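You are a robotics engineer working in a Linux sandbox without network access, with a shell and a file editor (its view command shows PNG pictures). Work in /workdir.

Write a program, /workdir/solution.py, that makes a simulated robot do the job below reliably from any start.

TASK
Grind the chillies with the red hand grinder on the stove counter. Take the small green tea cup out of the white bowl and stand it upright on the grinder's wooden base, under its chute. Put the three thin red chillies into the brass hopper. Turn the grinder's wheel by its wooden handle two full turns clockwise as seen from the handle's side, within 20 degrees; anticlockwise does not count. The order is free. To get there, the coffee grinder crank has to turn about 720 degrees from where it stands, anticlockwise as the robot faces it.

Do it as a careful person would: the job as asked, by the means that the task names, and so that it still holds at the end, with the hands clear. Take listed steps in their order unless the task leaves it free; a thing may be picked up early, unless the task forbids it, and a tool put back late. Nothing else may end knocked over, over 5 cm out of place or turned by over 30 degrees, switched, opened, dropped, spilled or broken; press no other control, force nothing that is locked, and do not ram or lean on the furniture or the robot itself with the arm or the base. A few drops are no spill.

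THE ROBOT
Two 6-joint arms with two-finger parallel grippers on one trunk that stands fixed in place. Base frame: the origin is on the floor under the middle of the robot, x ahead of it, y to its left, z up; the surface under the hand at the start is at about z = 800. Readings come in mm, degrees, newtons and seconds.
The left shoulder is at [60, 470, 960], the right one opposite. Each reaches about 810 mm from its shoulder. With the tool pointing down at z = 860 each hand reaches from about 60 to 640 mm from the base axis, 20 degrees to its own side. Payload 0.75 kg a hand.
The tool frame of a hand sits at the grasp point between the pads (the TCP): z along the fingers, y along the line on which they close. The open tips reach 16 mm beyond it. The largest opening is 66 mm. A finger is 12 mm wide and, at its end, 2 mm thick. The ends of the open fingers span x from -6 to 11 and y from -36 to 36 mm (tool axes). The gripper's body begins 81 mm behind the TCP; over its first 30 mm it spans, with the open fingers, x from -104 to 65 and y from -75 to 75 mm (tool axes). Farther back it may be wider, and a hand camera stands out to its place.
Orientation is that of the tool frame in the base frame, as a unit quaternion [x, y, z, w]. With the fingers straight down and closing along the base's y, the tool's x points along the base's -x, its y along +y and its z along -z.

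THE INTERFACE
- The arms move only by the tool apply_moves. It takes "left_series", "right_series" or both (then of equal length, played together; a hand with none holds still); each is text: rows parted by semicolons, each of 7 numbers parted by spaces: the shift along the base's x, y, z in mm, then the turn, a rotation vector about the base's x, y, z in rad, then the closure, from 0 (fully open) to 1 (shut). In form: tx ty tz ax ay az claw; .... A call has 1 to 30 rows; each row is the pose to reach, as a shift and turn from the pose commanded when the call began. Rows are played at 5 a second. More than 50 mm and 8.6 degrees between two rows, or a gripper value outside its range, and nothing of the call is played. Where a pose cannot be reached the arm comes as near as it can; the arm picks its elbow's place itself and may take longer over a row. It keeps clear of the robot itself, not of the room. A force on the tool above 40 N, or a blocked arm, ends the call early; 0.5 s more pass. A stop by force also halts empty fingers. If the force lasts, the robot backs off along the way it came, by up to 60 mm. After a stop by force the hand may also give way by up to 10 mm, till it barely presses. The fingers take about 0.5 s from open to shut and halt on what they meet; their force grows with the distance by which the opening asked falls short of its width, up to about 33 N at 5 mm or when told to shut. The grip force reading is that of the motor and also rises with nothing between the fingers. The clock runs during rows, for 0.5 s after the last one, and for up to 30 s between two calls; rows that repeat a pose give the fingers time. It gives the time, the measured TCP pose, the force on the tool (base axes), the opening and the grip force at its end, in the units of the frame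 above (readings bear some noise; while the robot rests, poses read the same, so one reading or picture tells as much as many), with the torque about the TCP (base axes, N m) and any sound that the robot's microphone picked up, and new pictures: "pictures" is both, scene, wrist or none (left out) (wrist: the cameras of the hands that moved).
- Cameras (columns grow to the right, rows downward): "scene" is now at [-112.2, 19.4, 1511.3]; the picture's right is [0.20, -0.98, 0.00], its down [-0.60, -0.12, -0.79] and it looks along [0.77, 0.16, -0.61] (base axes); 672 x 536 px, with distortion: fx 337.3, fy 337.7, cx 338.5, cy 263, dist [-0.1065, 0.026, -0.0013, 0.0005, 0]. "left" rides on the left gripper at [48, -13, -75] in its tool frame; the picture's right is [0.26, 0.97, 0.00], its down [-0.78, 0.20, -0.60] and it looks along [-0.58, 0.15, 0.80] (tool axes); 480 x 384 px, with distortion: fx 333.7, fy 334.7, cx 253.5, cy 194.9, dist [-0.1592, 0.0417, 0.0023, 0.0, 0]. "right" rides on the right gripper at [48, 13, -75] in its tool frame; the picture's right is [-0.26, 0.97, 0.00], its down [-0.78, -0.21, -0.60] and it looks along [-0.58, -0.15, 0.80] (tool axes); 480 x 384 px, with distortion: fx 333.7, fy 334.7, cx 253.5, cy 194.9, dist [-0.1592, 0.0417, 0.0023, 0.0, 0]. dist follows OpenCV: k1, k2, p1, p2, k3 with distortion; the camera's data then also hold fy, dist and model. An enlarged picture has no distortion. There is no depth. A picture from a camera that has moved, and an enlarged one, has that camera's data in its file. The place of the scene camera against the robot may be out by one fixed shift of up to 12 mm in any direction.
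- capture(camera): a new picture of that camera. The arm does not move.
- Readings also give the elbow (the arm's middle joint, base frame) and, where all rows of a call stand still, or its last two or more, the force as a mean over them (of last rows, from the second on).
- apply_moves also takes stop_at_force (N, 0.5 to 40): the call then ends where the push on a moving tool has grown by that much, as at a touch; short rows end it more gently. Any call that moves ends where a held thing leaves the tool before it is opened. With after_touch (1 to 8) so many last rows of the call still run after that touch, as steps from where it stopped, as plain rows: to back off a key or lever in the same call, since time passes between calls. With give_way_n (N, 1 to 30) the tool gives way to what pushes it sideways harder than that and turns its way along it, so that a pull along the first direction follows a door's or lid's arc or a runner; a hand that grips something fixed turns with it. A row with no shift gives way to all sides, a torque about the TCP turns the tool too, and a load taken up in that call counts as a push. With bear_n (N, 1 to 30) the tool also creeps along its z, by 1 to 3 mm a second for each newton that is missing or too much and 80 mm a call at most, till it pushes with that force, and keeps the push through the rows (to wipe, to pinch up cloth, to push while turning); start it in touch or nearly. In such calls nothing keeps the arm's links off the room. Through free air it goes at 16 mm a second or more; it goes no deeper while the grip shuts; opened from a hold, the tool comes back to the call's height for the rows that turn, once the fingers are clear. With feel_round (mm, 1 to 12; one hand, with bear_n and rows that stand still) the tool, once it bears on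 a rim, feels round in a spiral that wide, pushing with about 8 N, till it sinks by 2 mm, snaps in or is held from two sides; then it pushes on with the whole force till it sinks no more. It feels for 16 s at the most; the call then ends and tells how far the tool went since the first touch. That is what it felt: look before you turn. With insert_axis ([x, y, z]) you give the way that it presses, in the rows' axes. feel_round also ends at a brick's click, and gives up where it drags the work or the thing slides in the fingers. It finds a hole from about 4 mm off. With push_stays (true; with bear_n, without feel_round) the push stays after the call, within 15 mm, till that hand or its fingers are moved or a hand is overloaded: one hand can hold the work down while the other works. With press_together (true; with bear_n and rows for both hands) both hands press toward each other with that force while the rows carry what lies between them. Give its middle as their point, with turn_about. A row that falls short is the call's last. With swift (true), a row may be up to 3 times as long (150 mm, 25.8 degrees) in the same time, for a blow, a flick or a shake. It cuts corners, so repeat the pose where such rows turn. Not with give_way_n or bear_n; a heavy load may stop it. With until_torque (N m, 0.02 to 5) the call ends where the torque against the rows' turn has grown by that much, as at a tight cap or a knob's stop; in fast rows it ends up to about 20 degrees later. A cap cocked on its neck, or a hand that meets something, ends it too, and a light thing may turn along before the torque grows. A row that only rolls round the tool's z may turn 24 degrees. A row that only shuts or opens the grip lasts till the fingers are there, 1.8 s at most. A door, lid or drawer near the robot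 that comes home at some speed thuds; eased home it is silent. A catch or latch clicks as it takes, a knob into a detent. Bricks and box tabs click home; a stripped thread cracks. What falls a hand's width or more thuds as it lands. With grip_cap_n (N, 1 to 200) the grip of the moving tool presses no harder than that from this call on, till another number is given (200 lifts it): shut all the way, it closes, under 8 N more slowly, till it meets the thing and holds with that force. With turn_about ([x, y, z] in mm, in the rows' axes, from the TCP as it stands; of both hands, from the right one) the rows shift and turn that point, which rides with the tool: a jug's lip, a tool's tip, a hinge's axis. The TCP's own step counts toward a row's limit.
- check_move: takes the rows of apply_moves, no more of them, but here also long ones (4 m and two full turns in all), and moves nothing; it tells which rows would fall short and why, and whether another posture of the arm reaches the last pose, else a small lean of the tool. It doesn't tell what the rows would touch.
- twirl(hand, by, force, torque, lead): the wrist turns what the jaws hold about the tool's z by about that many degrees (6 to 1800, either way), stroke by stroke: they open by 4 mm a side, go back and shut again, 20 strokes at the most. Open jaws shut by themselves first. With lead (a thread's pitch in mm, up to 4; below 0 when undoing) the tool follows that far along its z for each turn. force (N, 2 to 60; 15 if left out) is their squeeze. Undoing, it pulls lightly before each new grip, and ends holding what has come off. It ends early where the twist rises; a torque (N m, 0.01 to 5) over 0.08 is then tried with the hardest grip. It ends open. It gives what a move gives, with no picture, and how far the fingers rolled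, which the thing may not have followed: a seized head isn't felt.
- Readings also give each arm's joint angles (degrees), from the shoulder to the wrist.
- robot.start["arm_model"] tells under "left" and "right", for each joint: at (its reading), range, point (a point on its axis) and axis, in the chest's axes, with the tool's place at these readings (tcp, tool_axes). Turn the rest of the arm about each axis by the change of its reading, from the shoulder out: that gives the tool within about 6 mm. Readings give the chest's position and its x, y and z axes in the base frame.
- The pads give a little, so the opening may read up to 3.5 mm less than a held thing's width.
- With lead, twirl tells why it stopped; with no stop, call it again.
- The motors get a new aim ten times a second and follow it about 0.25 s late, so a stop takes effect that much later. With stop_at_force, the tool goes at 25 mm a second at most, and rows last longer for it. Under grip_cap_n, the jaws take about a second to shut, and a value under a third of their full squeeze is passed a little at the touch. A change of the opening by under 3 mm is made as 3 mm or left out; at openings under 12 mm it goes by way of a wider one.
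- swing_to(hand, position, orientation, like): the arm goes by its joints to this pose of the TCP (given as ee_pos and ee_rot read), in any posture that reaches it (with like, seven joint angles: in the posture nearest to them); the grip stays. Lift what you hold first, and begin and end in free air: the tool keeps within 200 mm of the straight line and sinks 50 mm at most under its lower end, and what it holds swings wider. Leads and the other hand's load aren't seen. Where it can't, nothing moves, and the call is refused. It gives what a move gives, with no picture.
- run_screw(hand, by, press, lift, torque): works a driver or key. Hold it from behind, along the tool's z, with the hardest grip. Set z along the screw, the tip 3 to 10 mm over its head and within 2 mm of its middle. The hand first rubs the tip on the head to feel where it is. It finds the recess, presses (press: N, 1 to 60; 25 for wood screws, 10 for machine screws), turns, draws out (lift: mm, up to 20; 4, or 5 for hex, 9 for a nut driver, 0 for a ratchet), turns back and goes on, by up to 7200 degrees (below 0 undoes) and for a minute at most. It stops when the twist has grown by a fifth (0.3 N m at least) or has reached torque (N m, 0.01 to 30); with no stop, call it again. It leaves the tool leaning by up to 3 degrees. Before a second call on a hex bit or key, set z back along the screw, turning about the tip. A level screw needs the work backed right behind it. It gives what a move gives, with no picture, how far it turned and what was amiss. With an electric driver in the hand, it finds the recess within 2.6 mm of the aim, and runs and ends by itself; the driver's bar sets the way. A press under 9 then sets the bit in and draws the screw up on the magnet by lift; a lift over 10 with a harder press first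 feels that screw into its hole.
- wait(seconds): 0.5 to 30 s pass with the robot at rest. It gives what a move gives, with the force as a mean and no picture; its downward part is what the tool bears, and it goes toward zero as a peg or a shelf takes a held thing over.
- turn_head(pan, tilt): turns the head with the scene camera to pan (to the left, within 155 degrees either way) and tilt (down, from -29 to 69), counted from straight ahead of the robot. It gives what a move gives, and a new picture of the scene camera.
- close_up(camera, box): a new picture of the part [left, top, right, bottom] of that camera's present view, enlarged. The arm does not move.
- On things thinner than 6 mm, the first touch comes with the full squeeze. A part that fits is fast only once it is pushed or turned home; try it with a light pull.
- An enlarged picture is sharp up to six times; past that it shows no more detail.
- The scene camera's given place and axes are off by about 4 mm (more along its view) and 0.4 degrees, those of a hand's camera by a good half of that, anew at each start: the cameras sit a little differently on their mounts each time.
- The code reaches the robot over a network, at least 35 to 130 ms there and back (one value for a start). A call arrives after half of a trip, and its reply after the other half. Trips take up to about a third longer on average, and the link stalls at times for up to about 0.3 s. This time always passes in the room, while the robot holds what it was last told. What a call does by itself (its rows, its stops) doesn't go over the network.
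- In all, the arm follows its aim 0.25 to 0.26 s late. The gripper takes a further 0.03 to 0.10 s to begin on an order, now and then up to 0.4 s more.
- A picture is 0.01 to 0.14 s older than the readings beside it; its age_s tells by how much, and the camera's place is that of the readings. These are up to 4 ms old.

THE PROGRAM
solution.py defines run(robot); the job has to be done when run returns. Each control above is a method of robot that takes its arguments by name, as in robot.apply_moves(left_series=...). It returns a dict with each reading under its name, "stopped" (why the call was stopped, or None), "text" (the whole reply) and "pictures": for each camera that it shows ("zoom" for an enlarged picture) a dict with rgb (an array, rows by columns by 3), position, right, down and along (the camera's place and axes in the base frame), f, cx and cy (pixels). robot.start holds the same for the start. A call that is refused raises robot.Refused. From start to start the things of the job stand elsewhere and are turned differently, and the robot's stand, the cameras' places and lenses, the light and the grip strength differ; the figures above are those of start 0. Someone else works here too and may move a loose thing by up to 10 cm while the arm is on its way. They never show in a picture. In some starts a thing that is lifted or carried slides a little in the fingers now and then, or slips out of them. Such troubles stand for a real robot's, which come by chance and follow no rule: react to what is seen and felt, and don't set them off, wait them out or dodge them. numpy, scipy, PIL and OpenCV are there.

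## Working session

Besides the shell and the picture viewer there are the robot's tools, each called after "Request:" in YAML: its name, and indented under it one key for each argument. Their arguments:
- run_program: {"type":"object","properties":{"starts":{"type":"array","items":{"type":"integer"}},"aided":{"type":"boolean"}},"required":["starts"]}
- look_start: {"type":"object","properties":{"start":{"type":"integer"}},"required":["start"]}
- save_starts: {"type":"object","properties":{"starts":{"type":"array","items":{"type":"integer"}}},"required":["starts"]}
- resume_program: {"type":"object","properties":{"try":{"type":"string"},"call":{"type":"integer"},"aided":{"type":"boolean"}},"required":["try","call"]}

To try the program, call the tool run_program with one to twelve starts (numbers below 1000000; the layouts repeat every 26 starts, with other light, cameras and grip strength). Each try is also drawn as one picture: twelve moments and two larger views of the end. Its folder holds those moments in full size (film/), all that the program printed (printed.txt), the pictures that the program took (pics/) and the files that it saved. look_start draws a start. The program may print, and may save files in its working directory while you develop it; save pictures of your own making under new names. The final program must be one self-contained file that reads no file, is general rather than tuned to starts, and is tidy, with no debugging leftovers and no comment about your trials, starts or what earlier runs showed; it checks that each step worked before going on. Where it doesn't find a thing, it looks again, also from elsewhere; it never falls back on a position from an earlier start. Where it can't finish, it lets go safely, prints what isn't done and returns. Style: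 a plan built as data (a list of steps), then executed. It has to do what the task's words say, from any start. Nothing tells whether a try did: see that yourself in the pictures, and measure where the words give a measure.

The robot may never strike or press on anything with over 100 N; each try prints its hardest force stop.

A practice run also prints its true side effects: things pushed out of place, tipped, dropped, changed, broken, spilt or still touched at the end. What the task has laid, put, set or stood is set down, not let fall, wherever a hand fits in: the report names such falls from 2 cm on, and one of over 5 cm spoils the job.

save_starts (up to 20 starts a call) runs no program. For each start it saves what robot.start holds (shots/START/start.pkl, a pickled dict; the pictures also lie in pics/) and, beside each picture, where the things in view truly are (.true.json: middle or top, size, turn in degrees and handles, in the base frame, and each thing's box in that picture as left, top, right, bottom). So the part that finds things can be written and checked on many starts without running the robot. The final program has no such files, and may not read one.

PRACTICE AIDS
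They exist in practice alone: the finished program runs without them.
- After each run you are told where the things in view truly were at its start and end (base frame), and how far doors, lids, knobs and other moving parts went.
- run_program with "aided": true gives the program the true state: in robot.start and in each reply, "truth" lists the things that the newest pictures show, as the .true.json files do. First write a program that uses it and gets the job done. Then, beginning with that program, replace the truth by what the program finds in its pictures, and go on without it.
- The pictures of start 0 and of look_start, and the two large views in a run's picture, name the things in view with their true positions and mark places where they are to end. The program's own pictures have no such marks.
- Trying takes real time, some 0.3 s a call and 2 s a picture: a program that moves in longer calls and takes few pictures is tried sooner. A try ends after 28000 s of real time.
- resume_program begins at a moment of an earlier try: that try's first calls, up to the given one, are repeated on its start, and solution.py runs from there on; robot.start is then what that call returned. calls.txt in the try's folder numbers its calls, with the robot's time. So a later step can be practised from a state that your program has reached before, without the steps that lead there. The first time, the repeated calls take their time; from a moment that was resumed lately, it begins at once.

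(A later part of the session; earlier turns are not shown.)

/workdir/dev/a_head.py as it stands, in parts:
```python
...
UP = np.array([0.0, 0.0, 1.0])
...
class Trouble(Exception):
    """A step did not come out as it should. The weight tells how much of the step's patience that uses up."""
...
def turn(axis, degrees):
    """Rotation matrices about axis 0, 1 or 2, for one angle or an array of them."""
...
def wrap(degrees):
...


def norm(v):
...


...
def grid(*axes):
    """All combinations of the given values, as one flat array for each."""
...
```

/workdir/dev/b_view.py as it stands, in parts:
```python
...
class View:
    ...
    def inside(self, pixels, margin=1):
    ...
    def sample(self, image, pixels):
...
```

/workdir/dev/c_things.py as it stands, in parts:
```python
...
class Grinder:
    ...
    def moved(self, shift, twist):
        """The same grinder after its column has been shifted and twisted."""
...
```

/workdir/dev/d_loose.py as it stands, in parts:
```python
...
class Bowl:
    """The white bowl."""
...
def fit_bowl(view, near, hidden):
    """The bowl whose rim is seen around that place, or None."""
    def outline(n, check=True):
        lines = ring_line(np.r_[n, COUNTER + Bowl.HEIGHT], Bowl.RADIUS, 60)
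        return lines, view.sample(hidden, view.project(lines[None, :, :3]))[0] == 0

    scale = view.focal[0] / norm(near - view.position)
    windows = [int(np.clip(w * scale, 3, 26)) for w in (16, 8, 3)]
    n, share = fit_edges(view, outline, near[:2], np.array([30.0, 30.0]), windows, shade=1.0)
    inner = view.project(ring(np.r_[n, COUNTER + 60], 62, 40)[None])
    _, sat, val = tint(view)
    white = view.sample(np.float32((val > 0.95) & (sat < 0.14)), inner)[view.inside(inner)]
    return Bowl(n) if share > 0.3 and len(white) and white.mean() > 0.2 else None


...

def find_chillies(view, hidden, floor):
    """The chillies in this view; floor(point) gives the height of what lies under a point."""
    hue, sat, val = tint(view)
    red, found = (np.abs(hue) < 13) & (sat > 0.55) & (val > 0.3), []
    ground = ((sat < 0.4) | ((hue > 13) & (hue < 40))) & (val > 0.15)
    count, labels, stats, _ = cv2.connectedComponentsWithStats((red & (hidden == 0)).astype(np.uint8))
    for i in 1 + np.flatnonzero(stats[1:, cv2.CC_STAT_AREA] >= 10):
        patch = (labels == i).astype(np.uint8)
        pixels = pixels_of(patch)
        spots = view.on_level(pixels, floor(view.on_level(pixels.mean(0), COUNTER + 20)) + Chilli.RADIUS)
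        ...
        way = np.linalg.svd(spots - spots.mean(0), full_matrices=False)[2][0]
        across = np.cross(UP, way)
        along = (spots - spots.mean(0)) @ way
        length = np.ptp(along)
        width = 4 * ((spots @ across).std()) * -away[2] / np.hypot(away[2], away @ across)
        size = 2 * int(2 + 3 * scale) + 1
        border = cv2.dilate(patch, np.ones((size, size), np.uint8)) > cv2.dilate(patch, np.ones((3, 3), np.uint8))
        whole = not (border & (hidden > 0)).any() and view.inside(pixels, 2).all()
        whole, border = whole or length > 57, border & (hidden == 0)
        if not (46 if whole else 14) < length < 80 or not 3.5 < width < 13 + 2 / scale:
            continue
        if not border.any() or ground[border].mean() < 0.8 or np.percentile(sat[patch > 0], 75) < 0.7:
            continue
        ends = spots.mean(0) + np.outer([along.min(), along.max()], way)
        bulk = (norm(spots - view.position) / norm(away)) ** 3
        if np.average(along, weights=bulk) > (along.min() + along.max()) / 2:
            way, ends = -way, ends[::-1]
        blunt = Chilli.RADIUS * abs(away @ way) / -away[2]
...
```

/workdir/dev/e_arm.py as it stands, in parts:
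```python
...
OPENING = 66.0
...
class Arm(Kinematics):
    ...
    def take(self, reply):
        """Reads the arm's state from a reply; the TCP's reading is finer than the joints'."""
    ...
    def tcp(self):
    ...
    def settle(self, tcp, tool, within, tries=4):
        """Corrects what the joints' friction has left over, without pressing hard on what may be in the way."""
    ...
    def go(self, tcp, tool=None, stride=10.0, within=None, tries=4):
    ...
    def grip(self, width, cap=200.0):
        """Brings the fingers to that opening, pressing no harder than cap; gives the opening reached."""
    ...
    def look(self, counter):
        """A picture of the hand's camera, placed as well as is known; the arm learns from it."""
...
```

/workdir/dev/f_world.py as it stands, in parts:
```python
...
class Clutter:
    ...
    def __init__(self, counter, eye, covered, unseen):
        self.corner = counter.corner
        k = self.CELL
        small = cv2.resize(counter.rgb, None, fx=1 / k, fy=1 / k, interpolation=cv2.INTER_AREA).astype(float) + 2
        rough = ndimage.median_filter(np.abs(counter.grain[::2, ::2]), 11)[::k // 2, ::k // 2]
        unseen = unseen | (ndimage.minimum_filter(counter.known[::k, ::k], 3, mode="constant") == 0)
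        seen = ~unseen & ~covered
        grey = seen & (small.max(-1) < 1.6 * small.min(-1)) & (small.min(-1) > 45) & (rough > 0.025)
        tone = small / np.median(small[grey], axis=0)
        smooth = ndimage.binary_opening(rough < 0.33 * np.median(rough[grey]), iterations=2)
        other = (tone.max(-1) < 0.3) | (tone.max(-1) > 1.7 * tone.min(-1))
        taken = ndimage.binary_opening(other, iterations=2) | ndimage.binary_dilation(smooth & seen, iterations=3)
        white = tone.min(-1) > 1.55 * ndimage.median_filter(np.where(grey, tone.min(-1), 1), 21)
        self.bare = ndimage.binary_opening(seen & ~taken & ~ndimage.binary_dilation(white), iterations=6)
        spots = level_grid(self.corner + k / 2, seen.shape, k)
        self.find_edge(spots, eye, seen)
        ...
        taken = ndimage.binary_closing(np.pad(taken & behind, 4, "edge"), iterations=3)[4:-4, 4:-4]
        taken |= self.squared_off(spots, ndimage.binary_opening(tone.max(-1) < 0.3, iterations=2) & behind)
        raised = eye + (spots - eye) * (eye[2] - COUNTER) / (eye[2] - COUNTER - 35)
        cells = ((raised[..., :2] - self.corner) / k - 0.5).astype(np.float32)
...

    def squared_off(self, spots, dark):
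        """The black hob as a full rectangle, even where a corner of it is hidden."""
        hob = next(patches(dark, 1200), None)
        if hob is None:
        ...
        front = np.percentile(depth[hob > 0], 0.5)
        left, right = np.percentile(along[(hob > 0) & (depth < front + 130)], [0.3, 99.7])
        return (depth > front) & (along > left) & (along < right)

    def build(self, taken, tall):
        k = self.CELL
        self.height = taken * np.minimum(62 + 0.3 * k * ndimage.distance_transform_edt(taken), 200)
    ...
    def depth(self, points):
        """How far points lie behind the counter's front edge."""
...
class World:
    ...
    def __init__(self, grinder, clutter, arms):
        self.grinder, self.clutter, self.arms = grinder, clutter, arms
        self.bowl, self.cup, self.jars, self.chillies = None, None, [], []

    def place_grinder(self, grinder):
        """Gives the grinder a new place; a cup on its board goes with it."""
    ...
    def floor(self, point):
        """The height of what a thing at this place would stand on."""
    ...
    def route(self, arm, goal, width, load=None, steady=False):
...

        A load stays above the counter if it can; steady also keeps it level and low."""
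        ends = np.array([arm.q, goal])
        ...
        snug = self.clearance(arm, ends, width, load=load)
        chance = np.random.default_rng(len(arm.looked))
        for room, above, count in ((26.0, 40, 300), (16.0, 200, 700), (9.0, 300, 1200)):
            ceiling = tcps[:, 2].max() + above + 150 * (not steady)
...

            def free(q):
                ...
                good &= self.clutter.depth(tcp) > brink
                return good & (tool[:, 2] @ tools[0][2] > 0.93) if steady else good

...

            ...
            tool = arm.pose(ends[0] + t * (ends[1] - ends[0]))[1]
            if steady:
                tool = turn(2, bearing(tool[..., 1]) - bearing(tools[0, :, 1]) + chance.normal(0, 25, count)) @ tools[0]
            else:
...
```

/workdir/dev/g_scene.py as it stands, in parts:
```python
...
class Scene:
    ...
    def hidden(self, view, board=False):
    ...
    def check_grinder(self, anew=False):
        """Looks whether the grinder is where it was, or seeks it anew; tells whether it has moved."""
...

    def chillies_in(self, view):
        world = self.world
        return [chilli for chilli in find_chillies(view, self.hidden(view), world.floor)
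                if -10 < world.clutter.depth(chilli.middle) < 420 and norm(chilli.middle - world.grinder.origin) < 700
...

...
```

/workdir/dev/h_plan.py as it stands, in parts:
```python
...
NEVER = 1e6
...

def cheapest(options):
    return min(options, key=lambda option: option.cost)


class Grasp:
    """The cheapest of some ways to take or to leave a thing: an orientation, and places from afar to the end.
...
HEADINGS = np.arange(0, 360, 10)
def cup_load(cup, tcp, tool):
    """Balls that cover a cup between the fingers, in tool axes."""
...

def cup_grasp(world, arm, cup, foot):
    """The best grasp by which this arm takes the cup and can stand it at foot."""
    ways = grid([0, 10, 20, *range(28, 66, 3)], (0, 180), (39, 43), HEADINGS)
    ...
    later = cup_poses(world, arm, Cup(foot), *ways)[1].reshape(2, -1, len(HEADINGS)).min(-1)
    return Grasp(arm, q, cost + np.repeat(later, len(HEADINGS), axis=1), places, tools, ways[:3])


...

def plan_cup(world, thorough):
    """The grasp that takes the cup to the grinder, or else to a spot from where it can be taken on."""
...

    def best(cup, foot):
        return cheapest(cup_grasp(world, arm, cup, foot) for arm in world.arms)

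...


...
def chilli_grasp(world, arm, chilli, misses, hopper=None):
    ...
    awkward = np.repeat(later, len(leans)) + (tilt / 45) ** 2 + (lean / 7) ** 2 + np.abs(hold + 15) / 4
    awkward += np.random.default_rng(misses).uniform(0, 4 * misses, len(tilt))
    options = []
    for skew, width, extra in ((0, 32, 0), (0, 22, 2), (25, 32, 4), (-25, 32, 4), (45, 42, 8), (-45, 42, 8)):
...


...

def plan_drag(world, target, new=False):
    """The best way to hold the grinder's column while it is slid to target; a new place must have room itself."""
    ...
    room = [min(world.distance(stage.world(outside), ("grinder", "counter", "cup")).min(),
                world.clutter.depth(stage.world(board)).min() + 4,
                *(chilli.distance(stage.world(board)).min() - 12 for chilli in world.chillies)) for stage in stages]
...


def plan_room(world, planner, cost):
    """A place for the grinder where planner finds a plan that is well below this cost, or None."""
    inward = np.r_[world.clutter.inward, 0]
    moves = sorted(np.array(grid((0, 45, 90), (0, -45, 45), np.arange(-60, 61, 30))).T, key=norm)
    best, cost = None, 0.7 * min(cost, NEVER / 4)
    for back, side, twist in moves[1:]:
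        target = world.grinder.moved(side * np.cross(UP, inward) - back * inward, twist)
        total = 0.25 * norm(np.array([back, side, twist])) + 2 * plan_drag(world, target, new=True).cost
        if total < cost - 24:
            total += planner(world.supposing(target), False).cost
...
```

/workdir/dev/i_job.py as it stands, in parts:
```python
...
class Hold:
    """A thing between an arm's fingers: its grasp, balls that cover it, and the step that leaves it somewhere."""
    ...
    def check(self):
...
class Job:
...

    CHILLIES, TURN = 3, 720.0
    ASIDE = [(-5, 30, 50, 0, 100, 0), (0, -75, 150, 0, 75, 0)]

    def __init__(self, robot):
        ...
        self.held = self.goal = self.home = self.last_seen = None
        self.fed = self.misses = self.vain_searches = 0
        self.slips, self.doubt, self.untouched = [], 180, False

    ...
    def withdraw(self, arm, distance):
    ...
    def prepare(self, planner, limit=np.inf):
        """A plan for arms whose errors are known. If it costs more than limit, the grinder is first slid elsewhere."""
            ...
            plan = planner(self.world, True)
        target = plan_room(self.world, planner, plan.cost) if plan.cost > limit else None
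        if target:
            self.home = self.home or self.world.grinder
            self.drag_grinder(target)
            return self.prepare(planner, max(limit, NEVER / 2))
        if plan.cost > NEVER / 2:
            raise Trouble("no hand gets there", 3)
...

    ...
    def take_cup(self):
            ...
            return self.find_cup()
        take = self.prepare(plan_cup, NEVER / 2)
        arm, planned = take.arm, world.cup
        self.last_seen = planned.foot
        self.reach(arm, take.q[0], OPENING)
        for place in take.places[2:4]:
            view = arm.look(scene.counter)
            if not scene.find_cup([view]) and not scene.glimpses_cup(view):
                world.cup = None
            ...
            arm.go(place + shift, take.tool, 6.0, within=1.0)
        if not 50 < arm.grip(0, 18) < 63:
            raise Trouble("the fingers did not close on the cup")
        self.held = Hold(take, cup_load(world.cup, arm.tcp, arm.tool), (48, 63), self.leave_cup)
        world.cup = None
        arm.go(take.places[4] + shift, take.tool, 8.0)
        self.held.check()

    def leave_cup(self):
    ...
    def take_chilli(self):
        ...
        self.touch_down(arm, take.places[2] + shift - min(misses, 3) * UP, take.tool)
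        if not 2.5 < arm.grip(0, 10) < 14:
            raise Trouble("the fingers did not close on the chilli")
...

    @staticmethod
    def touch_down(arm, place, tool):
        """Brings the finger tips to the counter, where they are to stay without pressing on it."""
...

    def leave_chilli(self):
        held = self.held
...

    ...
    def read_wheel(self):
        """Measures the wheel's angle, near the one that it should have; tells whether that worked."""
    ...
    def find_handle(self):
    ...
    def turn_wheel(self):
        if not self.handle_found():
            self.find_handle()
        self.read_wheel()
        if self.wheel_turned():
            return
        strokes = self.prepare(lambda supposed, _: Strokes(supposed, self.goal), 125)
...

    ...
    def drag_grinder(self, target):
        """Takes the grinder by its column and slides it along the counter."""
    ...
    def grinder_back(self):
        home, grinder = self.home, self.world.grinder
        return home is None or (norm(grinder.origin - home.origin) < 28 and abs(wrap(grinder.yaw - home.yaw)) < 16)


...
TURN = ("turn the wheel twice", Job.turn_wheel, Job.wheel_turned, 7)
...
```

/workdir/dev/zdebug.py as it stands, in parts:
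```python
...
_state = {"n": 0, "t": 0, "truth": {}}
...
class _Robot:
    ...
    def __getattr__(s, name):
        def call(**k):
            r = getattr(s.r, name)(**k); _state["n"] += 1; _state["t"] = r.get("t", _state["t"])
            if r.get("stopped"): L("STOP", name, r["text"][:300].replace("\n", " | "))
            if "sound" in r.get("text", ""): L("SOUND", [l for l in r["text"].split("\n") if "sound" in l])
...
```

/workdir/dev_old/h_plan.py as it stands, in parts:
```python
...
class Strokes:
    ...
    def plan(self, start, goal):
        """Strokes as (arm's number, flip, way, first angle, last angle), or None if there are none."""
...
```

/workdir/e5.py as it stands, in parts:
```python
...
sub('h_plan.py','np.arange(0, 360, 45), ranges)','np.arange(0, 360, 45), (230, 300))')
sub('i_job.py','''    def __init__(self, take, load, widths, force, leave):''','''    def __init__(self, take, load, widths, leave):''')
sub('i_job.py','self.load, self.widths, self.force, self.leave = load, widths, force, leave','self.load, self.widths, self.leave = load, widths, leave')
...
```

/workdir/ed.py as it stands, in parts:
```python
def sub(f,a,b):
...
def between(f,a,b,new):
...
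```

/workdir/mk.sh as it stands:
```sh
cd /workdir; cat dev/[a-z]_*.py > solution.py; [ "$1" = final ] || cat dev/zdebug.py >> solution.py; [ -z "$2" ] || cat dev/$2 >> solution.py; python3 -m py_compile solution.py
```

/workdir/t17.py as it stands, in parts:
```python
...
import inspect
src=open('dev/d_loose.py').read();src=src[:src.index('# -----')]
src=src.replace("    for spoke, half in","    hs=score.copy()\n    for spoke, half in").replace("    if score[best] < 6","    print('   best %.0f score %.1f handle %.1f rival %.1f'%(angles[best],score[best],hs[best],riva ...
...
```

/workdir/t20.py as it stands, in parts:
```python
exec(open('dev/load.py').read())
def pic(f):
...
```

```bash
cd /workdir; cp -r dev dev_v2; cat ed.py; cat > e6.py <<'E'
from ed import *
# bowl: must be much brighter than the stone
sub('dev/d_loose.py','''    white = view.sample(np.float32((val > 0.95) & (sat < 0.14)), inner)[view.inside(inner)]
    return Bowl(n) if share > 0.3 and len(white) and white.mean() > 0.2 else None''',
'''    white = view.sample(np.float32((val > 1.3) & (sat < 0.22)), inner)
    white = white[view.inside(inner) & (view.sample(hidden, inner) == 0)]
    return Bowl(n) if share > 0.3 and len(white) > 5 and white.mean() > 0.45 else None''')
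# chillies partly hidden by unknown things
sub('dev/d_loose.py','''def find_chillies(view, hidden, floor):
    """The chillies in this view; floor(point) gives the height of what lies under a point."""''',
'''def find_chillies(view, hidden, floor, pieces):
    """The chillies in this view; floor(point) gives the height of what lies under a point.

    A part of one counts where it ends at something that is known to hide it; with pieces, it counts anywhere."""''')
sub('dev/d_loose.py','''        whole, border = whole or length > 57, border & (hidden == 0)
''','''        whole, border = (whole and (length > 52 or not pieces)) or length > 57, border & (hidden == 0)
''')
sub('dev/g_scene.py','''    def chillies_in(self, view):
        world = self.world
        return [chilli for chilli in find_chillies(view, self.hidden(view), world.floor)''','''    def chillies_in(self, view, pieces=False):
        world = self.world
        return [chilli for chilli in find_chillies(view, self.hidden(view), world.floor, pieces)''')
# hob
sub('dev/f_world.py','''        grey = seen & (small.max(-1) < 1.6 * small.min(-1)) & (small.min(-1) > 45) & (rough > 0.025)
''','''        stone = ~unseen & (small.max(-1) < 1.6 * small.min(-1)) & (small.min(-1) > 45) & (rough > 0.025)
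        grey = stone & seen
''')
sub('dev/f_world.py','''        taken |= self.squared_off(spots, ndimage.binary_opening(tone.max(-1) < 0.3, iterations=2) & behind)
''','''        dark, stone = (ndimage.binary_opening(mask, iterations=2) for mask in (tone.max(-1) < 0.3, stone))
        taken |= self.squared_off(spots, dark & behind, stone)
''')
sub('dev/f_world.py','''    def squared_off(self, spots, dark):
        """The black hob as a full rectangle, even where a corner of it is hidden."""''','''    def squared_off(self, spots, dark, stone):
        """The black hob as a full rectangle; a side of it that is hidden is taken to reach somewhat farther."""''')
sub('dev/f_world.py','''        left, right = np.percentile(along[(hob > 0) & (depth < front + 130)], [0.3, 99.7])
        return (depth > front) & (along > left) & (along < right)
''','''        left, right = np.percentile(along[(hob > 0) & (depth < front + 130)], [0.3, 99.7])
        beside = along[stone & (depth > front + 15) & (depth < front + 130)]
        left, right = beside[beside < left].max(initial=left - 60), beside[beside > right].min(initial=right + 60)
        return (depth > front) & (along > left) & (along < right)
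''')
# routes: a new draw each time; a load need only be kept as level as its ends are
sub('dev/f_world.py','''        self.bowl, self.cup, self.jars, self.chillies = None, None, [], []
''','''        self.bowl, self.cup, self.jars, self.chillies = None, None, [], []
        self.chance = np.random.default_rng(0)
''')
sub('dev/f_world.py','''        chance = np.random.default_rng(len(arm.looked))
''','''        chance, level = self.chance, steady and tools[0][2] @ tools[1][2] > 0.95
''')
sub('dev/f_world.py','''> 0.93) if steady else good''','''> 0.9) if level and room > 10 else good''')
sub('dev/f_world.py','''            if steady:
                tool = turn(2''','''            if level and room > 10:
                tool = turn(2''')
sub('dev/f_world.py','''A load stays above the counter if it can; steady also keeps it level and low."""''','''A load stays above the counter if it can; steady also keeps it low, and level if it can."""''')
# drags: plain slides, a corner of the board may stand out over the counter's edge
sub('dev/h_plan.py','''world.clutter.depth(stage.world(board)).min() + 4,''','''world.clutter.depth(stage.world(board)).min() + 14 + OVERHANG,''')
sub('dev/h_plan.py','''def plan_drag(''','''OVERHANG = 25.0


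def plan_drag(''')
between('dev/h_plan.py','''    inward = np.r_[world.clutter.inward, 0]''','''        if total < cost - 24:''','''    inward = np.r_[world.clutter.inward, 0]
    moves = sorted(np.array(grid((0, 25, 45, 65, 100, 135, 170), (0, -50, 50, -100, 100))).T, key=norm)
    best, cost = None, 0.8 * min(cost, NEVER / 4)
    for back, side in moves[1:]:
        target = world.grinder.moved(side * np.cross(UP, inward) - back * inward, 0)
        total = 0.15 * np.hypot(back, side) + 2 * plan_drag(world, target, new=True).cost
''')
E
python3 e6.py; sed -n '/^def plan_room/,$p' dev/h_plan.py
```

```text
def sub(f,a,b):
    f='/workdir/dev/'+f;s=open(f).read(); assert s.count(a)==1,(f,a,s.count(a)); open(f,'w').write(s.replace(a,b))
def between(f,a,b,new):
    f='/workdir/dev/'+f;s=open(f).read(); i=s.index(a); j=s.index(b,i) if b else len(s); open(f,'w').write(s[:i]+new+s[j:])
def plan_room(world, planner, cost):
    """A place for the grinder where planner finds a plan that is well below this cost, or None."""
    inward = np.r_[world.clutter.inward, 0]
    moves = sorted(np.array(grid((0, 45, 90), (0, -45, 45), np.arange(-60, 61, 30))).T, key=norm)
    best, cost = None, 0.7 * min(cost, NEVER / 4)
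    for back, side, twist in moves[1:]:
        target = world.grinder.moved(side * np.cross(UP, inward) - back * inward, twist)
        total = 0.25 * norm(np.array([back, side, twist])) + 2 * plan_drag(world, target, new=True).cost
        if total < cost - 24:
            total += planner(world.supposing(target), False).cost
            best, cost = (target, total) if total < cost else (best, cost)
    return bestTraceback (most recent call last):
  File "/workdir/e6.py", line 3, in <module>
    sub('dev/d_loose.py','''    white = view.sample(np.float32((val > 0.95) & (sat < 0.14)), inner)[view.inside(inner)]
    ~~~^^^^^^^^^^^^^^^^^^^^^^^^^^^^^^^^^^^^^^^^^^^^^^^^^^^^^^^^^^^^^^^^^^^^^^^^^^^^^^^^^^^^^^^^^^^^^^^^^^^^^^^^^^^^^^^^
        return Bowl(n) if share > 0.3 and len(white) and white.mean() > 0.2 else None''',
        ^^^^^^^^^^^^^^^^^^^^^^^^^^^^^^^^^^^^^^^^^^^^^^^^^^^^^^^^^^^^^^^^^^^^^^^^^^^^^^^^^
    '''    white = view.sample(np.float32((val > 1.3) & (sat < 0.22)), inner)
    ^^^^^^^^^^^^^^^^^^^^^^^^^^^^^^^^^^^^^^^^^^^^^^^^^^^^^^^^^^^^^^^^^^^^^^^^^
        white = white[view.inside(inner) & (view.sample(hidden, inner) == 0)]
        ^^^^^^^^^^^^^^^^^^^^^^^^^^^^^^^^^^^^^^^^^^^^^^^^^^^^^^^^^^^^^^^^^^^^^
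        return Bowl(n) if share > 0.3 and len(white) > 5 and white.mean() > 0.45 else None''')
        ^^^^^^^^^^^^^^^^^^^^^^^^^^^^^^^^^^^^^^^^^^^^^^^^^^^^^^^^^^^^^^^^^^^^^^^^^^^^^^^^^^^^^^
  File "/workdir/ed.py", line 2, in sub
    f='/workdir/dev/'+f;s=open(f).read(); assert s.count(a)==1,(f,a,s.count(a)); open(f,'w').write(s.replace(a,b))
                          ~~~~^^^
FileNotFoundError: [Errno 2] No such file or directory: '/workdir/dev/dev/d_loose.py'
```

```bash
cd /workdir; sed -i "s#'dev/#'#g" e6.py; cat >> e6.py <<'E'
J='i_job.py'
sub(J,'''    CHILLIES, TURN = 3, 720.0
''','''    CHILLIES, TURN, MOST_SLIDES = 3, 720.0, 3
''')
sub(J,'''        self.fed = self.misses = self.vain_searches = 0
''','''        self.fed = self.misses = self.vain_searches = self.slides = 0
''')
sub(J,'''        target = plan_room(self.world, planner, plan.cost) if plan.cost > limit else None
        if target:
            self.home = self.home or self.world.grinder
            self.drag_grinder(target)
            return self.prepare(planner, max(limit, NEVER / 2))
''','''        target = plan.cost > limit and self.slides < self.MOST_SLIDES and plan_room(self.world, planner, plan.cost)
        if target:
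            self.home, self.slides = self.home or self.world.grinder, self.slides + 1
            self.drag_grinder(target)
            return self.prepare(planner, NEVER / 2)
''')
sub(J,'''        take = self.prepare(plan_cup, NEVER / 2)
        arm, planned = take.arm, world.cup
        self.last_seen = planned.foot
''','''        take = self.prepare(lambda supposed, thorough: plan_cup(supposed, thorough, self.misses), NEVER / 2)
        arm, planned = take.arm, world.cup
        self.last_seen, self.misses = planned.foot, self.misses + 1
''')
sub(J,'''        if not 50 < arm.grip(0, 18) < 63:
            raise Trouble("the fingers did not close on the cup")
        self.held = Hold(take, cup_load(world.cup, arm.tcp, arm.tool), (48, 63), self.leave_cup)
        world.cup = None
        arm.go(take.places[4] + shift, take.tool, 8.0)
        self.held.check()
''','''        cup, world.cup = world.cup, None
        if not 50 < arm.grip(0, 18) < 63:
            arm.grip(OPENING)
            self.withdraw(arm, 60)
            raise Trouble("the fingers did not close on the cup")
        self.held = Hold(take, cup_load(cup, arm.tcp, arm.tool), (48, 63), self.leave_cup)
        arm.go(take.places[4] + shift, take.tool, 8.0)
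        self.held.check()
        self.misses = 0
''')
between(J,'''        view = arm.look(scene.counter)
        seen = min(scene.chillies_in''','''        if not 2.5 < arm.grip(0, 10) < 14:''','''        shift = self.find_again(planned, arm.look(scene.counter), either_way=misses > 0)
        arm.grip(width)
        arm.go(take.places[1] + shift, take.tool, 10.0, within=2.5)
        self.touch_down(arm, take.places[2] + shift, take.tool, misses)
        sink = (width - 17) / 2 * abs(take.tool[2, 1])
        if sink > 1:
            arm.grip(17)
            self.touch_down(arm, take.places[2] + shift - sink * UP, take.tool, misses)
''')
between(J,'''    @staticmethod
    def touch_down''','''    def leave_chilli''','''    def find_again(self, chilli, view, either_way):
        """How far from its expected place a chilli lies in a view from close by."""
        for seen in sorted(self.scene.chillies_in(view, pieces=True), key=lambda c: norm(c.middle - chilli.middle))[:1]:
            shift, facing = seen.middle - chilli.middle, seen.way @ chilli.way
            if not seen.whole and norm(shift) < 30:
                shift = shift - chilli.way * (shift @ chilli.way)
            if norm(shift) < 18 and (abs(facing) if either_way or not seen.whole else facing) > 0.96:
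                return shift
        self.world.chillies.remove(chilli)
        self.scene.find_chillies([view])
        raise Trouble("the chilli does not lie as expected")

    @staticmethod
    def touch_down(arm, place, tool, misses):
        """Brings the finger tips to the counter, where they are to stay without pressing on it."""
        depths = (2, 4) if misses else (2,)
        arm.go(place - UP, tool, 4.0)
        for depth in depths:
            if arm.force[2] < 13:
                arm.settle(place - depth * UP, tool, 2.5, tries=1)
        arm.go(np.r_[place[:2], max(arm.tcp[2], place[2] - depths[-1]) + 0.7], tool, 1.0)

''')
sub(J,'''            self.find_handle()
        self.read_wheel()
''','''            self.find_handle()
        self.scene.check_grinder()
        self.read_wheel()
''')
sub(J,'''< 28 and abs(wrap(grinder.yaw - home.yaw)) < 16)''','''< 30 and abs(wrap(grinder.yaw - home.yaw)) < 20)''')
H='h_plan.py'
sub(H,'''def cup_grasp(world, arm, cup, foot):
    """The best grasp by which this arm takes the cup and can stand it at foot."""''','''def cup_grasp(world, arm, cup, foot, misses):
    """The best grasp by which this arm takes the cup and can stand it at foot, varied after misses."""''')
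sub(H,'''    return Grasp(arm, q, cost + np.repeat(later, len(HEADINGS), axis=1), places, tools, ways[:3])''','''    cost = cost + np.repeat(later, len(HEADINGS), axis=1) + whim(misses, len(tools))
    return Grasp(arm, q, cost, places, tools, ways[:3])''')
sub(H,'''def plan_cup(world, thorough):''','''def plan_cup(world, thorough, misses):''')
sub(H,'''cup_grasp(world, arm, cup, foot) for''','''cup_grasp(world, arm, cup, foot, misses) for''')
sub(H,'''    awkward += np.random.default_rng(misses).uniform(0, 4 * misses, len(tilt))
''','''    awkward += whim(misses, len(tilt))
''')
sub(H,'''def cheapest(options):''','''def whim(misses, count):
    """Small costs by chance, so that a grasp that has missed is not simply repeated."""
    return np.random.default_rng(misses).uniform(0, 3 * min(misses, 4), count)


def cheapest(options):''')
sub('zdebug.py','''            if r.get("stopped")''','''            if _state["n"] > 900: raise RuntimeError("too many calls")
            if r.get("stopped")''')
E
python3 e6.py && sh mk.sh dev && sed -i 's/^exec(open/import os;os.environ["OMP_NUM_THREADS"]="1"\nexec(open/' t20.py && python3 t20.py 014_start19 014_start10 014_start23 014_start7 2>&1 | cut -c1-200
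```

```text
014_start19 8.67680025100708 None [[688, 215, 1027], [769, -542, 1045], [677, -485, 1045]] [638.  -80.3 814. ] [635.9 -79.7 800. ] [(array([499.1, -31.1, 804.5]), np.True_), (array([ 447.6, -202.8,  8
014_start10 8.87598180770874 -2.231743484735489 [[739, 159, 1027], [816, -597, 1045], [716, -535, 1045]] [ 682.8 -134.   814. ] [ 679.3 -132.7  800. ] [(array([516.1, 211. , 804.5]), np.True_), (array
014_start23 7.993122100830078 1.3155644536018372 [[643, 156, 1027], [727, -620, 1045], [634, -557, 1045]] [ 594.8 -142.   814. ] [ 593.6 -141.7  800. ] [(array([ 380. , -112.4,  804.5]), np.True_), (a
014_start7 5.756975173950195 -0.47025787830352783 [[700, 107, 1027], [785, -654, 1045], [681, -593, 1045]] None None [(array([456.7, 103.6, 804.5]), np.True_), (array([ 523.3, -253. ,  804.5]), np.Tru
```

View /workdir/m0.png

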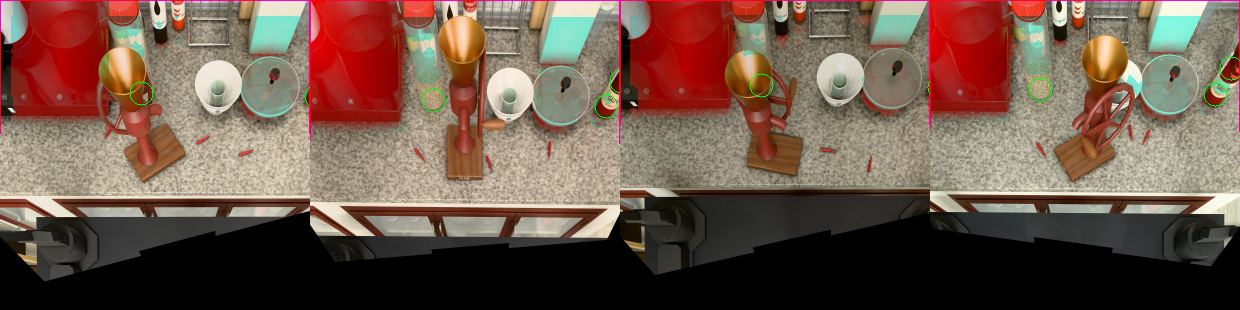

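Request:
run_program:
  starts: [26,44,35,27,28,32,50]

```text
start 26: the program ran to its end; ended at 570 s after 238 calls; force stops 0; side effects: none; picture: runs/015_start26/film.png
truly, at the start (base frame, mm): tea cup middle [635.0, -86.0, 837.0], turned -90.0 degrees; coffee grinder chute top [518.0, 111.0, 818.0], turned -2.0 degrees; chilli middle [376.0, -113.0, 805.0], turned -116.0 degrees; coffee grinder middle [520.0, 163.0, 936.0], turned -2.0 degrees; chilli middle [383.0, 240.0, 805.0], turned -110.0 degrees; chilli middle [376.0, -177.0, 805.0], turned -12.0 degrees; coffee grinder crank middle [580.0, 178.0, 962.0], turned to 0.1 degrees (shut 0.0, open 360.0); hob right zone button middle [600.0, 490.0, 860.0], slid to -0.0 (shut 0.0, open 2.0); annatto oil bottle middle [660.0, -485.0, 918.0], turned -90.0 degrees; hob plus button middle [600.0, 620.0, 860.0], slid to -0.0 (shut 0.0, open 2.0)
truly, at the end (base frame, mm): tea cup middle [505.0, 117.0, 841.0], turned -62.0 degrees; coffee grinder chute top [499.0, 118.0, 818.0], turned -9.0 degrees; coffee grinder middle [506.0, 170.0, 936.0], turned -9.0 degrees; chilli middle [535.0, 207.0, 1031.0], turned 50.0 degrees; coffee grinder crank middle [568.0, 178.0, 962.0], turned to -717.5 degrees (shut 0.0, open 360.0); hob right zone button middle [600.0, 490.0, 860.0], slid to -0.0 (shut 0.0, open 2.0)
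truly, parts that move: coffee grinder crank turns from 0 (shut) to 360 (open) degrees: 0.1 at the start, -717.9 to 0.5 on the way, -717.5 at the end; hob right zone button slides from 0 (shut) to 2 (open) mm: -0 at the start, -0 to -0 on the way, -0 at the end; hob plus button slides from 0 (shut) to 2 (open) mm: -0 at the start, -0 to -0 on the way, -0 at the end; hob power button slides from 0 (shut) to 2 (open) mm: -0 at the start, -0 to -0 on the way, -0 at the end; kettle switch turns from 0 (shut) to 14 (open) degrees: 0 at the start, 0 to 0 on the way, 0 at the end; kettle lid turns from 0 (shut) to 82 (open) degrees: -0 at the start, -0 to -0 on the way, -0 at the end
Done: put the chillies into the hopper.
Done: stand the cup under the chute.
Done: turn the wheel twice.
Done: put the grinder back.
Done: draw the hands back.

start 44: the program ran to its end; ended at 657 s after 273 calls; force stops 0; side effects: none; picture: runs/015_start44/film.png
truly, at the start (base frame, mm): tea cup middle [635.0, -86.0, 837.0], turned -90.0 degrees; coffee grinder chute top [408.0, -18.0, 818.0], turned -23.0 degrees; chilli middle [408.0, -283.0, 805.0], turned -165.0 degrees; coffee grinder middle [428.0, 29.0, 936.0], turned -23.0 degrees; chilli middle [506.0, 209.0, 805.0], turned 47.0 degrees; chilli middle [343.0, -218.0, 805.0], turned -46.0 degrees; coffee grinder crank middle [490.0, 22.0, 962.0], turned to 0.1 degrees (shut 0.0, open 360.0); hob right zone button middle [600.0, 490.0, 860.0], slid to -0.0 (shut 0.0, open 2.0); annatto oil bottle middle [660.0, -485.0, 918.0], turned -90.0 degrees; hob plus button middle [600.0, 620.0, 860.0], slid to -0.0 (shut 0.0, open 2.0)
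truly, at the end (base frame, mm): tea cup middle [387.0, -37.0, 841.0], turned -133.0 degrees; coffee grinder chute top [385.0, -36.0, 818.0], turned -25.0 degrees; chilli middle [422.0, 39.0, 1017.0], turned -132.0 degrees; coffee grinder middle [407.0, 11.0, 936.0], turned -25.0 degrees; chilli middle [415.0, 48.0, 1020.0], turned -139.0 degrees; coffee grinder crank middle [468.0, 1.0, 962.0], turned to -719.6 degrees (shut 0.0, open 360.0); hob right zone button middle [600.0, 490.0, 860.0], slid to -0.0 (shut 0.0, open 2.0); annatto oil bottle middle [660.0, -485.0, 918.0], turned -90.0 degrees; hob plus button middle [600.0, 620.0, 860.0], slid to -0.0 (shut 0.0, open 2.0)
truly, parts that move: coffee grinder crank turns from 0 (shut) to 360 (open) degrees: 0.1 at the start, -719.9 to 0.3 on the way, -719.6 at the end; hob right zone button slides from 0 (shut) to 2 (open) mm: -0 at the start, -0 to -0 on the way, -0 at the end; hob plus button slides from 0 (shut) to 2 (open) mm: -0 at the start, -0 to -0 on the way, -0 at the end
Done: put the chillies into the hopper.
Done: stand the cup under the chute.
Done: turn the wheel twice.
Done: put the grinder back.
Done: draw the hands back.

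start 35: the program ran to its end; ended at 613 s after 272 calls; force stops 0; side effects: none; picture: runs/015_start35/film.png
truly, at the start (base frame, mm): tea cup middle [735.0, -186.0, 837.0], turned -90.0 degrees; coffee grinder chute top [486.0, -7.0, 818.0], turned 180.0 degrees; chilli middle [559.0, -291.0, 805.0], turned -75.0 degrees; coffee grinder middle [485.0, -59.0, 936.0], turned 180.0 degrees; chilli middle [638.0, 198.0, 805.0], turned -4.0 degrees; chilli middle [584.0, -362.0, 805.0], turned -129.0 degrees; coffee grinder crank middle [426.0, -76.0, 962.0], turned to 0.1 degrees (shut 0.0, open 360.0)
truly, at the end (base frame, mm): tea cup middle [486.0, -6.0, 841.0], turned -74.0 degrees; coffee grinder chute top [485.0, -7.0, 818.0], turned 180.0 degrees; coffee grinder middle [485.0, -59.0, 936.0], turned 180.0 degrees; chilli middle [501.0, -113.0, 1034.0], turned 128.0 degrees; coffee grinder crank middle [426.0, -76.0, 961.0], turned to -716.6 degrees (shut 0.0, open 360.0)
truly, parts that move: coffee grinder crank turns from 0 (shut) to 360 (open) degrees: 0.1 at the start, -716.6 to 0.1 on the way, -716.6 at the end; hob right zone button slides from 0 (shut) to 2 (open) mm: -0 at the start, -0 to -0 on the way, -0 at the end; hob power button slides from 0 (shut) to 2 (open) mm: -0 at the start, -0 to -0 on the way, -0 at the end
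While trying to put the chillies into the hopper: the fingers did not close on the chilli.
While trying to put the chillies into the hopper: the chilli does not lie as expected.
While trying to stand the cup under the chute: the cup is no longer there.
While trying to stand the cup under the chute: the cup is no longer there.
While trying to stand the cup under the chute: the cup is no longer there.
Done: put the chillies into the hopper.
Done: stand the cup under the chute.
Done: turn the wheel twice.
Done: put the grinder back.
Done: draw the hands back.

start 27: the program ran to its end; ended at 511 s after 231 calls; force stops 1, the hardest at 40 N; side effects: chilli was let fall 2 cm into its place; picture: runs/015_start27/film.png
truly, at the start (base frame, mm): tea cup middle [635.0, -86.0, 837.0], turned -90.0 degrees; coffee grinder chute top [432.0, 66.0, 818.0], turned 36.0 degrees; chilli middle [502.0, -129.0, 805.0], turned 94.0 degrees; coffee grinder middle [402.0, 109.0, 936.0], turned 36.0 degrees; chilli middle [513.0, 365.0, 805.0], turned -75.0 degrees; chilli middle [469.0, -277.0, 805.0], turned 136.0 degrees; coffee grinder crank middle [440.0, 157.0, 962.0], turned to 0.1 degrees (shut 0.0, open 360.0); hob right zone button middle [600.0, 490.0, 860.0], slid to -0.0 (shut 0.0, open 2.0); annatto oil bottle middle [660.0, -485.0, 918.0], turned -90.0 degrees; hob plus button middle [600.0, 620.0, 860.0], slid to -0.0 (shut 0.0, open 2.0)
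truly, at the end (base frame, mm): tea cup middle [433.0, 67.0, 841.0], turned -59.0 degrees; coffee grinder chute top [432.0, 67.0, 818.0], turned 36.0 degrees; chilli middle [381.0, 139.0, 1021.0], turned -171.0 degrees; coffee grinder middle [402.0, 109.0, 936.0], turned 36.0 degrees; chilli middle [385.0, 132.0, 1017.0], turned 146.0 degrees; chilli middle [393.0, 158.0, 1033.0], turned -105.0 degrees; coffee grinder crank middle [440.0, 158.0, 961.0], turned to -715.4 degrees (shut 0.0, open 360.0); hob right zone button middle [600.0, 490.0, 860.0], slid to -0.0 (shut 0.0, open 2.0); hob plus button middle [600.0, 620.0, 860.0], slid to -0.0 (shut 0.0, open 2.0)
truly, parts that move: coffee grinder crank turns from 0 (shut) to 360 (open) degrees: 0.1 at the start, -715.4 to 0.1 on the way, -715.4 at the end; hob right zone button slides from 0 (shut) to 2 (open) mm: -0 at the start, -0 to -0 on the way, -0 at the end; hob plus button slides from 0 (shut) to 2 (open) mm: -0 at the start, -0 to -0 on the way, -0 at the end; hob power button slides from 0 (shut) to 2 (open) mm: -0 at the start, -0 to -0 on the way, -0 at the end; hob minus button slides from 0 (shut) to 2 (open) mm: -0 at the start, -0 to -0 on the way, -0 at the end
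While trying to put the chillies into the hopper: the right arm was stopped: stopped in row 1 (right hand): the force on the tool passed its limit at 40 N (the readings are from after the stop); the commanded pose is now the measured one.
Done: put the chillies into the hopper.
Done: stand the cup under the chute.
Done: turn the wheel twice.
Done: put the grinder back.
Done: draw the hands back.

start 28: the program ran to its end; ended at 527 s after 239 calls; force stops 1, the hardest at 40 N; side effects: none; picture: runs/015_start28/film.png
truly, at the start (base frame, mm): tea cup middle [635.0, -86.0, 837.0], turned -90.0 degrees; coffee grinder chute top [455.0, 99.0, 818.0], turned -90.0 degrees; chilli middle [430.0, -198.0, 805.0], turned 66.0 degrees; coffee grinder middle [507.0, 99.0, 936.0], turned -90.0 degrees; chilli middle [332.0, 215.0, 805.0], turned -175.0 degrees; chilli middle [468.0, -124.0, 805.0], turned 128.0 degrees; coffee grinder crank middle [524.0, 40.0, 962.0], turned to 0.1 degrees (shut 0.0, open 360.0); hob right zone button middle [600.0, 490.0, 860.0], slid to -0.0 (shut 0.0, open 2.0); annatto oil bottle middle [660.0, -485.0, 918.0], turned -90.0 degrees
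truly, at the end (base frame, mm): tea cup middle [456.0, 100.0, 841.0], turned -72.0 degrees; coffee grinder chute top [455.0, 99.0, 818.0], turned -90.0 degrees; chilli middle [533.0, 97.0, 1024.0], turned 130.0 degrees; coffee grinder middle [507.0, 99.0, 936.0], turned -90.0 degrees; chilli middle [540.0, 100.0, 1017.0], turned 161.0 degrees; coffee grinder crank middle [524.0, 39.0, 962.0], turned to -717.2 degrees (shut 0.0, open 360.0); hob right zone button middle [600.0, 490.0, 860.0], slid to -0.0 (shut 0.0, open 2.0); annatto oil bottle middle [660.0, -485.0, 918.0], turned -90.0 degrees
truly, parts that move: coffee grinder crank turns from 0 (shut) to 360 (open) degrees: 0.1 at the start, -717.2 to 0.2 on the way, -717.2 at the end; hob right zone button slides from 0 (shut) to 2 (open) mm: -0 at the start, -0 to -0 on the way, -0 at the end; hob plus button slides from 0 (shut) to 2 (open) mm: -0 at the start, -0 to -0 on the way, -0 at the end; hob power button slides from 0 (shut) to 2 (open) mm: -0 at the start, -0 to -0 on the way, -0 at the end
While trying to stand the cup under the chute: the right arm was stopped: stopped in row 3 (right hand): the force on the tool passed its limit at 40 N (the readings are from after the stop); the commanded pose is now the measured one.
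Done: put the chillies into the hopper.
Done: stand the cup under the chute.
Done: turn the wheel twice.
Done: put the grinder back.
Done: draw the hands back.

start 32: the program ran to its end; ended at 815 s after 336 calls; force stops 5, the hardest at 40 N; side effects: grinder was pushed out of place; picture: runs/015_start32/film.png
truly, at the start (base frame, mm): tea cup middle [685.0, -136.0, 837.0], turned -90.0 degrees; coffee grinder chute top [429.0, -60.0, 818.0], turned -9.0 degrees; chilli middle [452.0, -235.0, 805.0], turned -141.0 degrees; coffee grinder middle [437.0, -9.0, 936.0], turned -9.0 degrees; chilli middle [467.0, 150.0, 805.0], turned 105.0 degrees; chilli middle [473.0, -293.0, 805.0], turned -15.0 degrees; coffee grinder crank middle [499.0, -1.0, 962.0], turned to 0.1 degrees (shut 0.0, open 360.0)
truly, at the end (base frame, mm): tea cup middle [387.0, -147.0, 841.0], turned -59.0 degrees; coffee grinder chute top [380.0, -148.0, 818.0], turned -7.0 degrees; chilli middle [399.0, -68.0, 1020.0], turned -115.0 degrees; coffee grinder middle [386.0, -97.0, 936.0], turned -7.0 degrees; chilli middle [385.0, -69.0, 1021.0], turned 123.0 degrees; chilli middle [390.0, -64.0, 1016.0], turned -118.0 degrees; coffee grinder crank middle [447.0, -87.0, 962.0], turned to -720.1 degrees (shut 0.0, open 360.0)
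truly, parts that move: coffee grinder crank turns from 0 (shut) to 360 (open) degrees: 0.1 at the start, -720.2 to 0.4 on the way, -720.1 at the end; hob right zone button slides from 0 (shut) to 2 (open) mm: -0 at the start, -0 to -0 on the way, -0 at the end; hob plus button slides from 0 (shut) to 2 (open) mm: -0 at the start, -0 to -0 on the way, -0 at the end; hob power button slides from 0 (shut) to 2 (open) mm: -0 at the start, -0 to -0 on the way, -0 at the end
While trying to stand the cup under the chute: the right arm was stopped: stopped in row 11 (right hand): the held thing left the tool; the commanded pose is now the measured one.
While trying to turn the wheel twice: the right arm was stopped: stopped in row 3 (right hand): the force on the tool passed its limit at 40 N (the readings are from after the stop); the commanded pose is now the measured one.
While trying to turn the wheel twice: the right arm was stopped: stopped in row 3 (right hand): the force on the tool passed its limit at 40 N (the readings are from after the stop); the commanded pose is now the measured one.
While trying to turn the wheel twice: the left arm cannot move so: row 7 steps farther than a row can; nothing moved.
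While trying to put the grinder back: the left arm was stopped: stopped in row 4 (left hand): the force on the tool passed its limit at 40 N (the readings are from after the stop); the commanded pose is now the measured one.
While trying to put the grinder back: the left arm was stopped: stopped in row 4 (left hand): the force on the tool passed its limit at 40 N (the readings are from after the stop); the commanded pose is now the measured one.
While trying to put the grinder back: the left arm was stopped: stopped in row 4 (left hand): the force on the tool passed its limit at 40 N (the readings are from after the stop); the commanded pose is now the measured one.
While trying to put the grinder back: the grinder has been moved.
Done: put the chillies into the hopper.
Done: stand the cup under the chute.
Done: turn the wheel twice.
Not done: put the grinder back.
Done: draw the hands back.

start 50: the program ran to its end; ended at 666 s after 293 calls; force stops 0; side effects: none; picture: runs/015_start50/film.png
truly, at the start (base frame, mm): tea cup middle [685.0, -236.0, 837.0], turned -90.0 degrees; coffee grinder chute top [431.0, -25.0, 818.0], turned -154.0 degrees; chilli middle [445.0, -342.0, 805.0], turned -161.0 degrees; coffee grinder middle [454.0, -72.0, 936.0], turned -154.0 degrees; chilli middle [431.0, 110.0, 805.0], turned -117.0 degrees; chilli middle [470.0, -292.0, 805.0], turned -17.0 degrees; coffee grinder crank middle [408.0, -113.0, 962.0], turned to 0.1 degrees (shut 0.0, open 360.0)
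truly, at the end (base frame, mm): tea cup middle [435.0, -22.0, 841.0], turned 157.0 degrees; coffee grinder chute top [431.0, -25.0, 818.0], turned -154.0 degrees; coffee grinder middle [454.0, -72.0, 936.0], turned -154.0 degrees; chilli middle [467.0, -92.0, 1025.0], turned 178.0 degrees; coffee grinder crank middle [408.0, -113.0, 961.0], turned to -716.3 degrees (shut 0.0, open 360.0)
truly, parts that move: coffee grinder crank turns from 0 (shut) to 360 (open) degrees: 0.1 at the start, -716.3 to 0.9 on the way, -716.3 at the end; hob right zone button slides from 0 (shut) to 2 (open) mm: -0 at the start, -0 to -0 on the way, -0 at the end; hob plus button slides from 0 (shut) to 2 (open) mm: -0 at the start, -0 to -0 on the way, -0 at the end; hob power button slides from 0 (shut) to 2 (open) mm: -0 at the start, -0 to -0 on the way, -0 at the end; hob minus button slides from 0 (shut) to 2 (open) mm: -0 at the start, -0 to -0 on the way, -0 at the end
While trying to stand the cup under the chute: the right arm was stopped: stopped in row 5 (right hand): the held thing left the tool; the commanded pose is now the measured one.
While trying to stand the cup under the chute: the fingers did not close on the cup.
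While trying to stand the cup under the chute: the fingers did not close on the cup.
Done: put the chillies into the hopper.
Done: stand the cup under the chute.
Done: turn the wheel twice.
Done: put the grinder back.
Done: draw the hands back.
```

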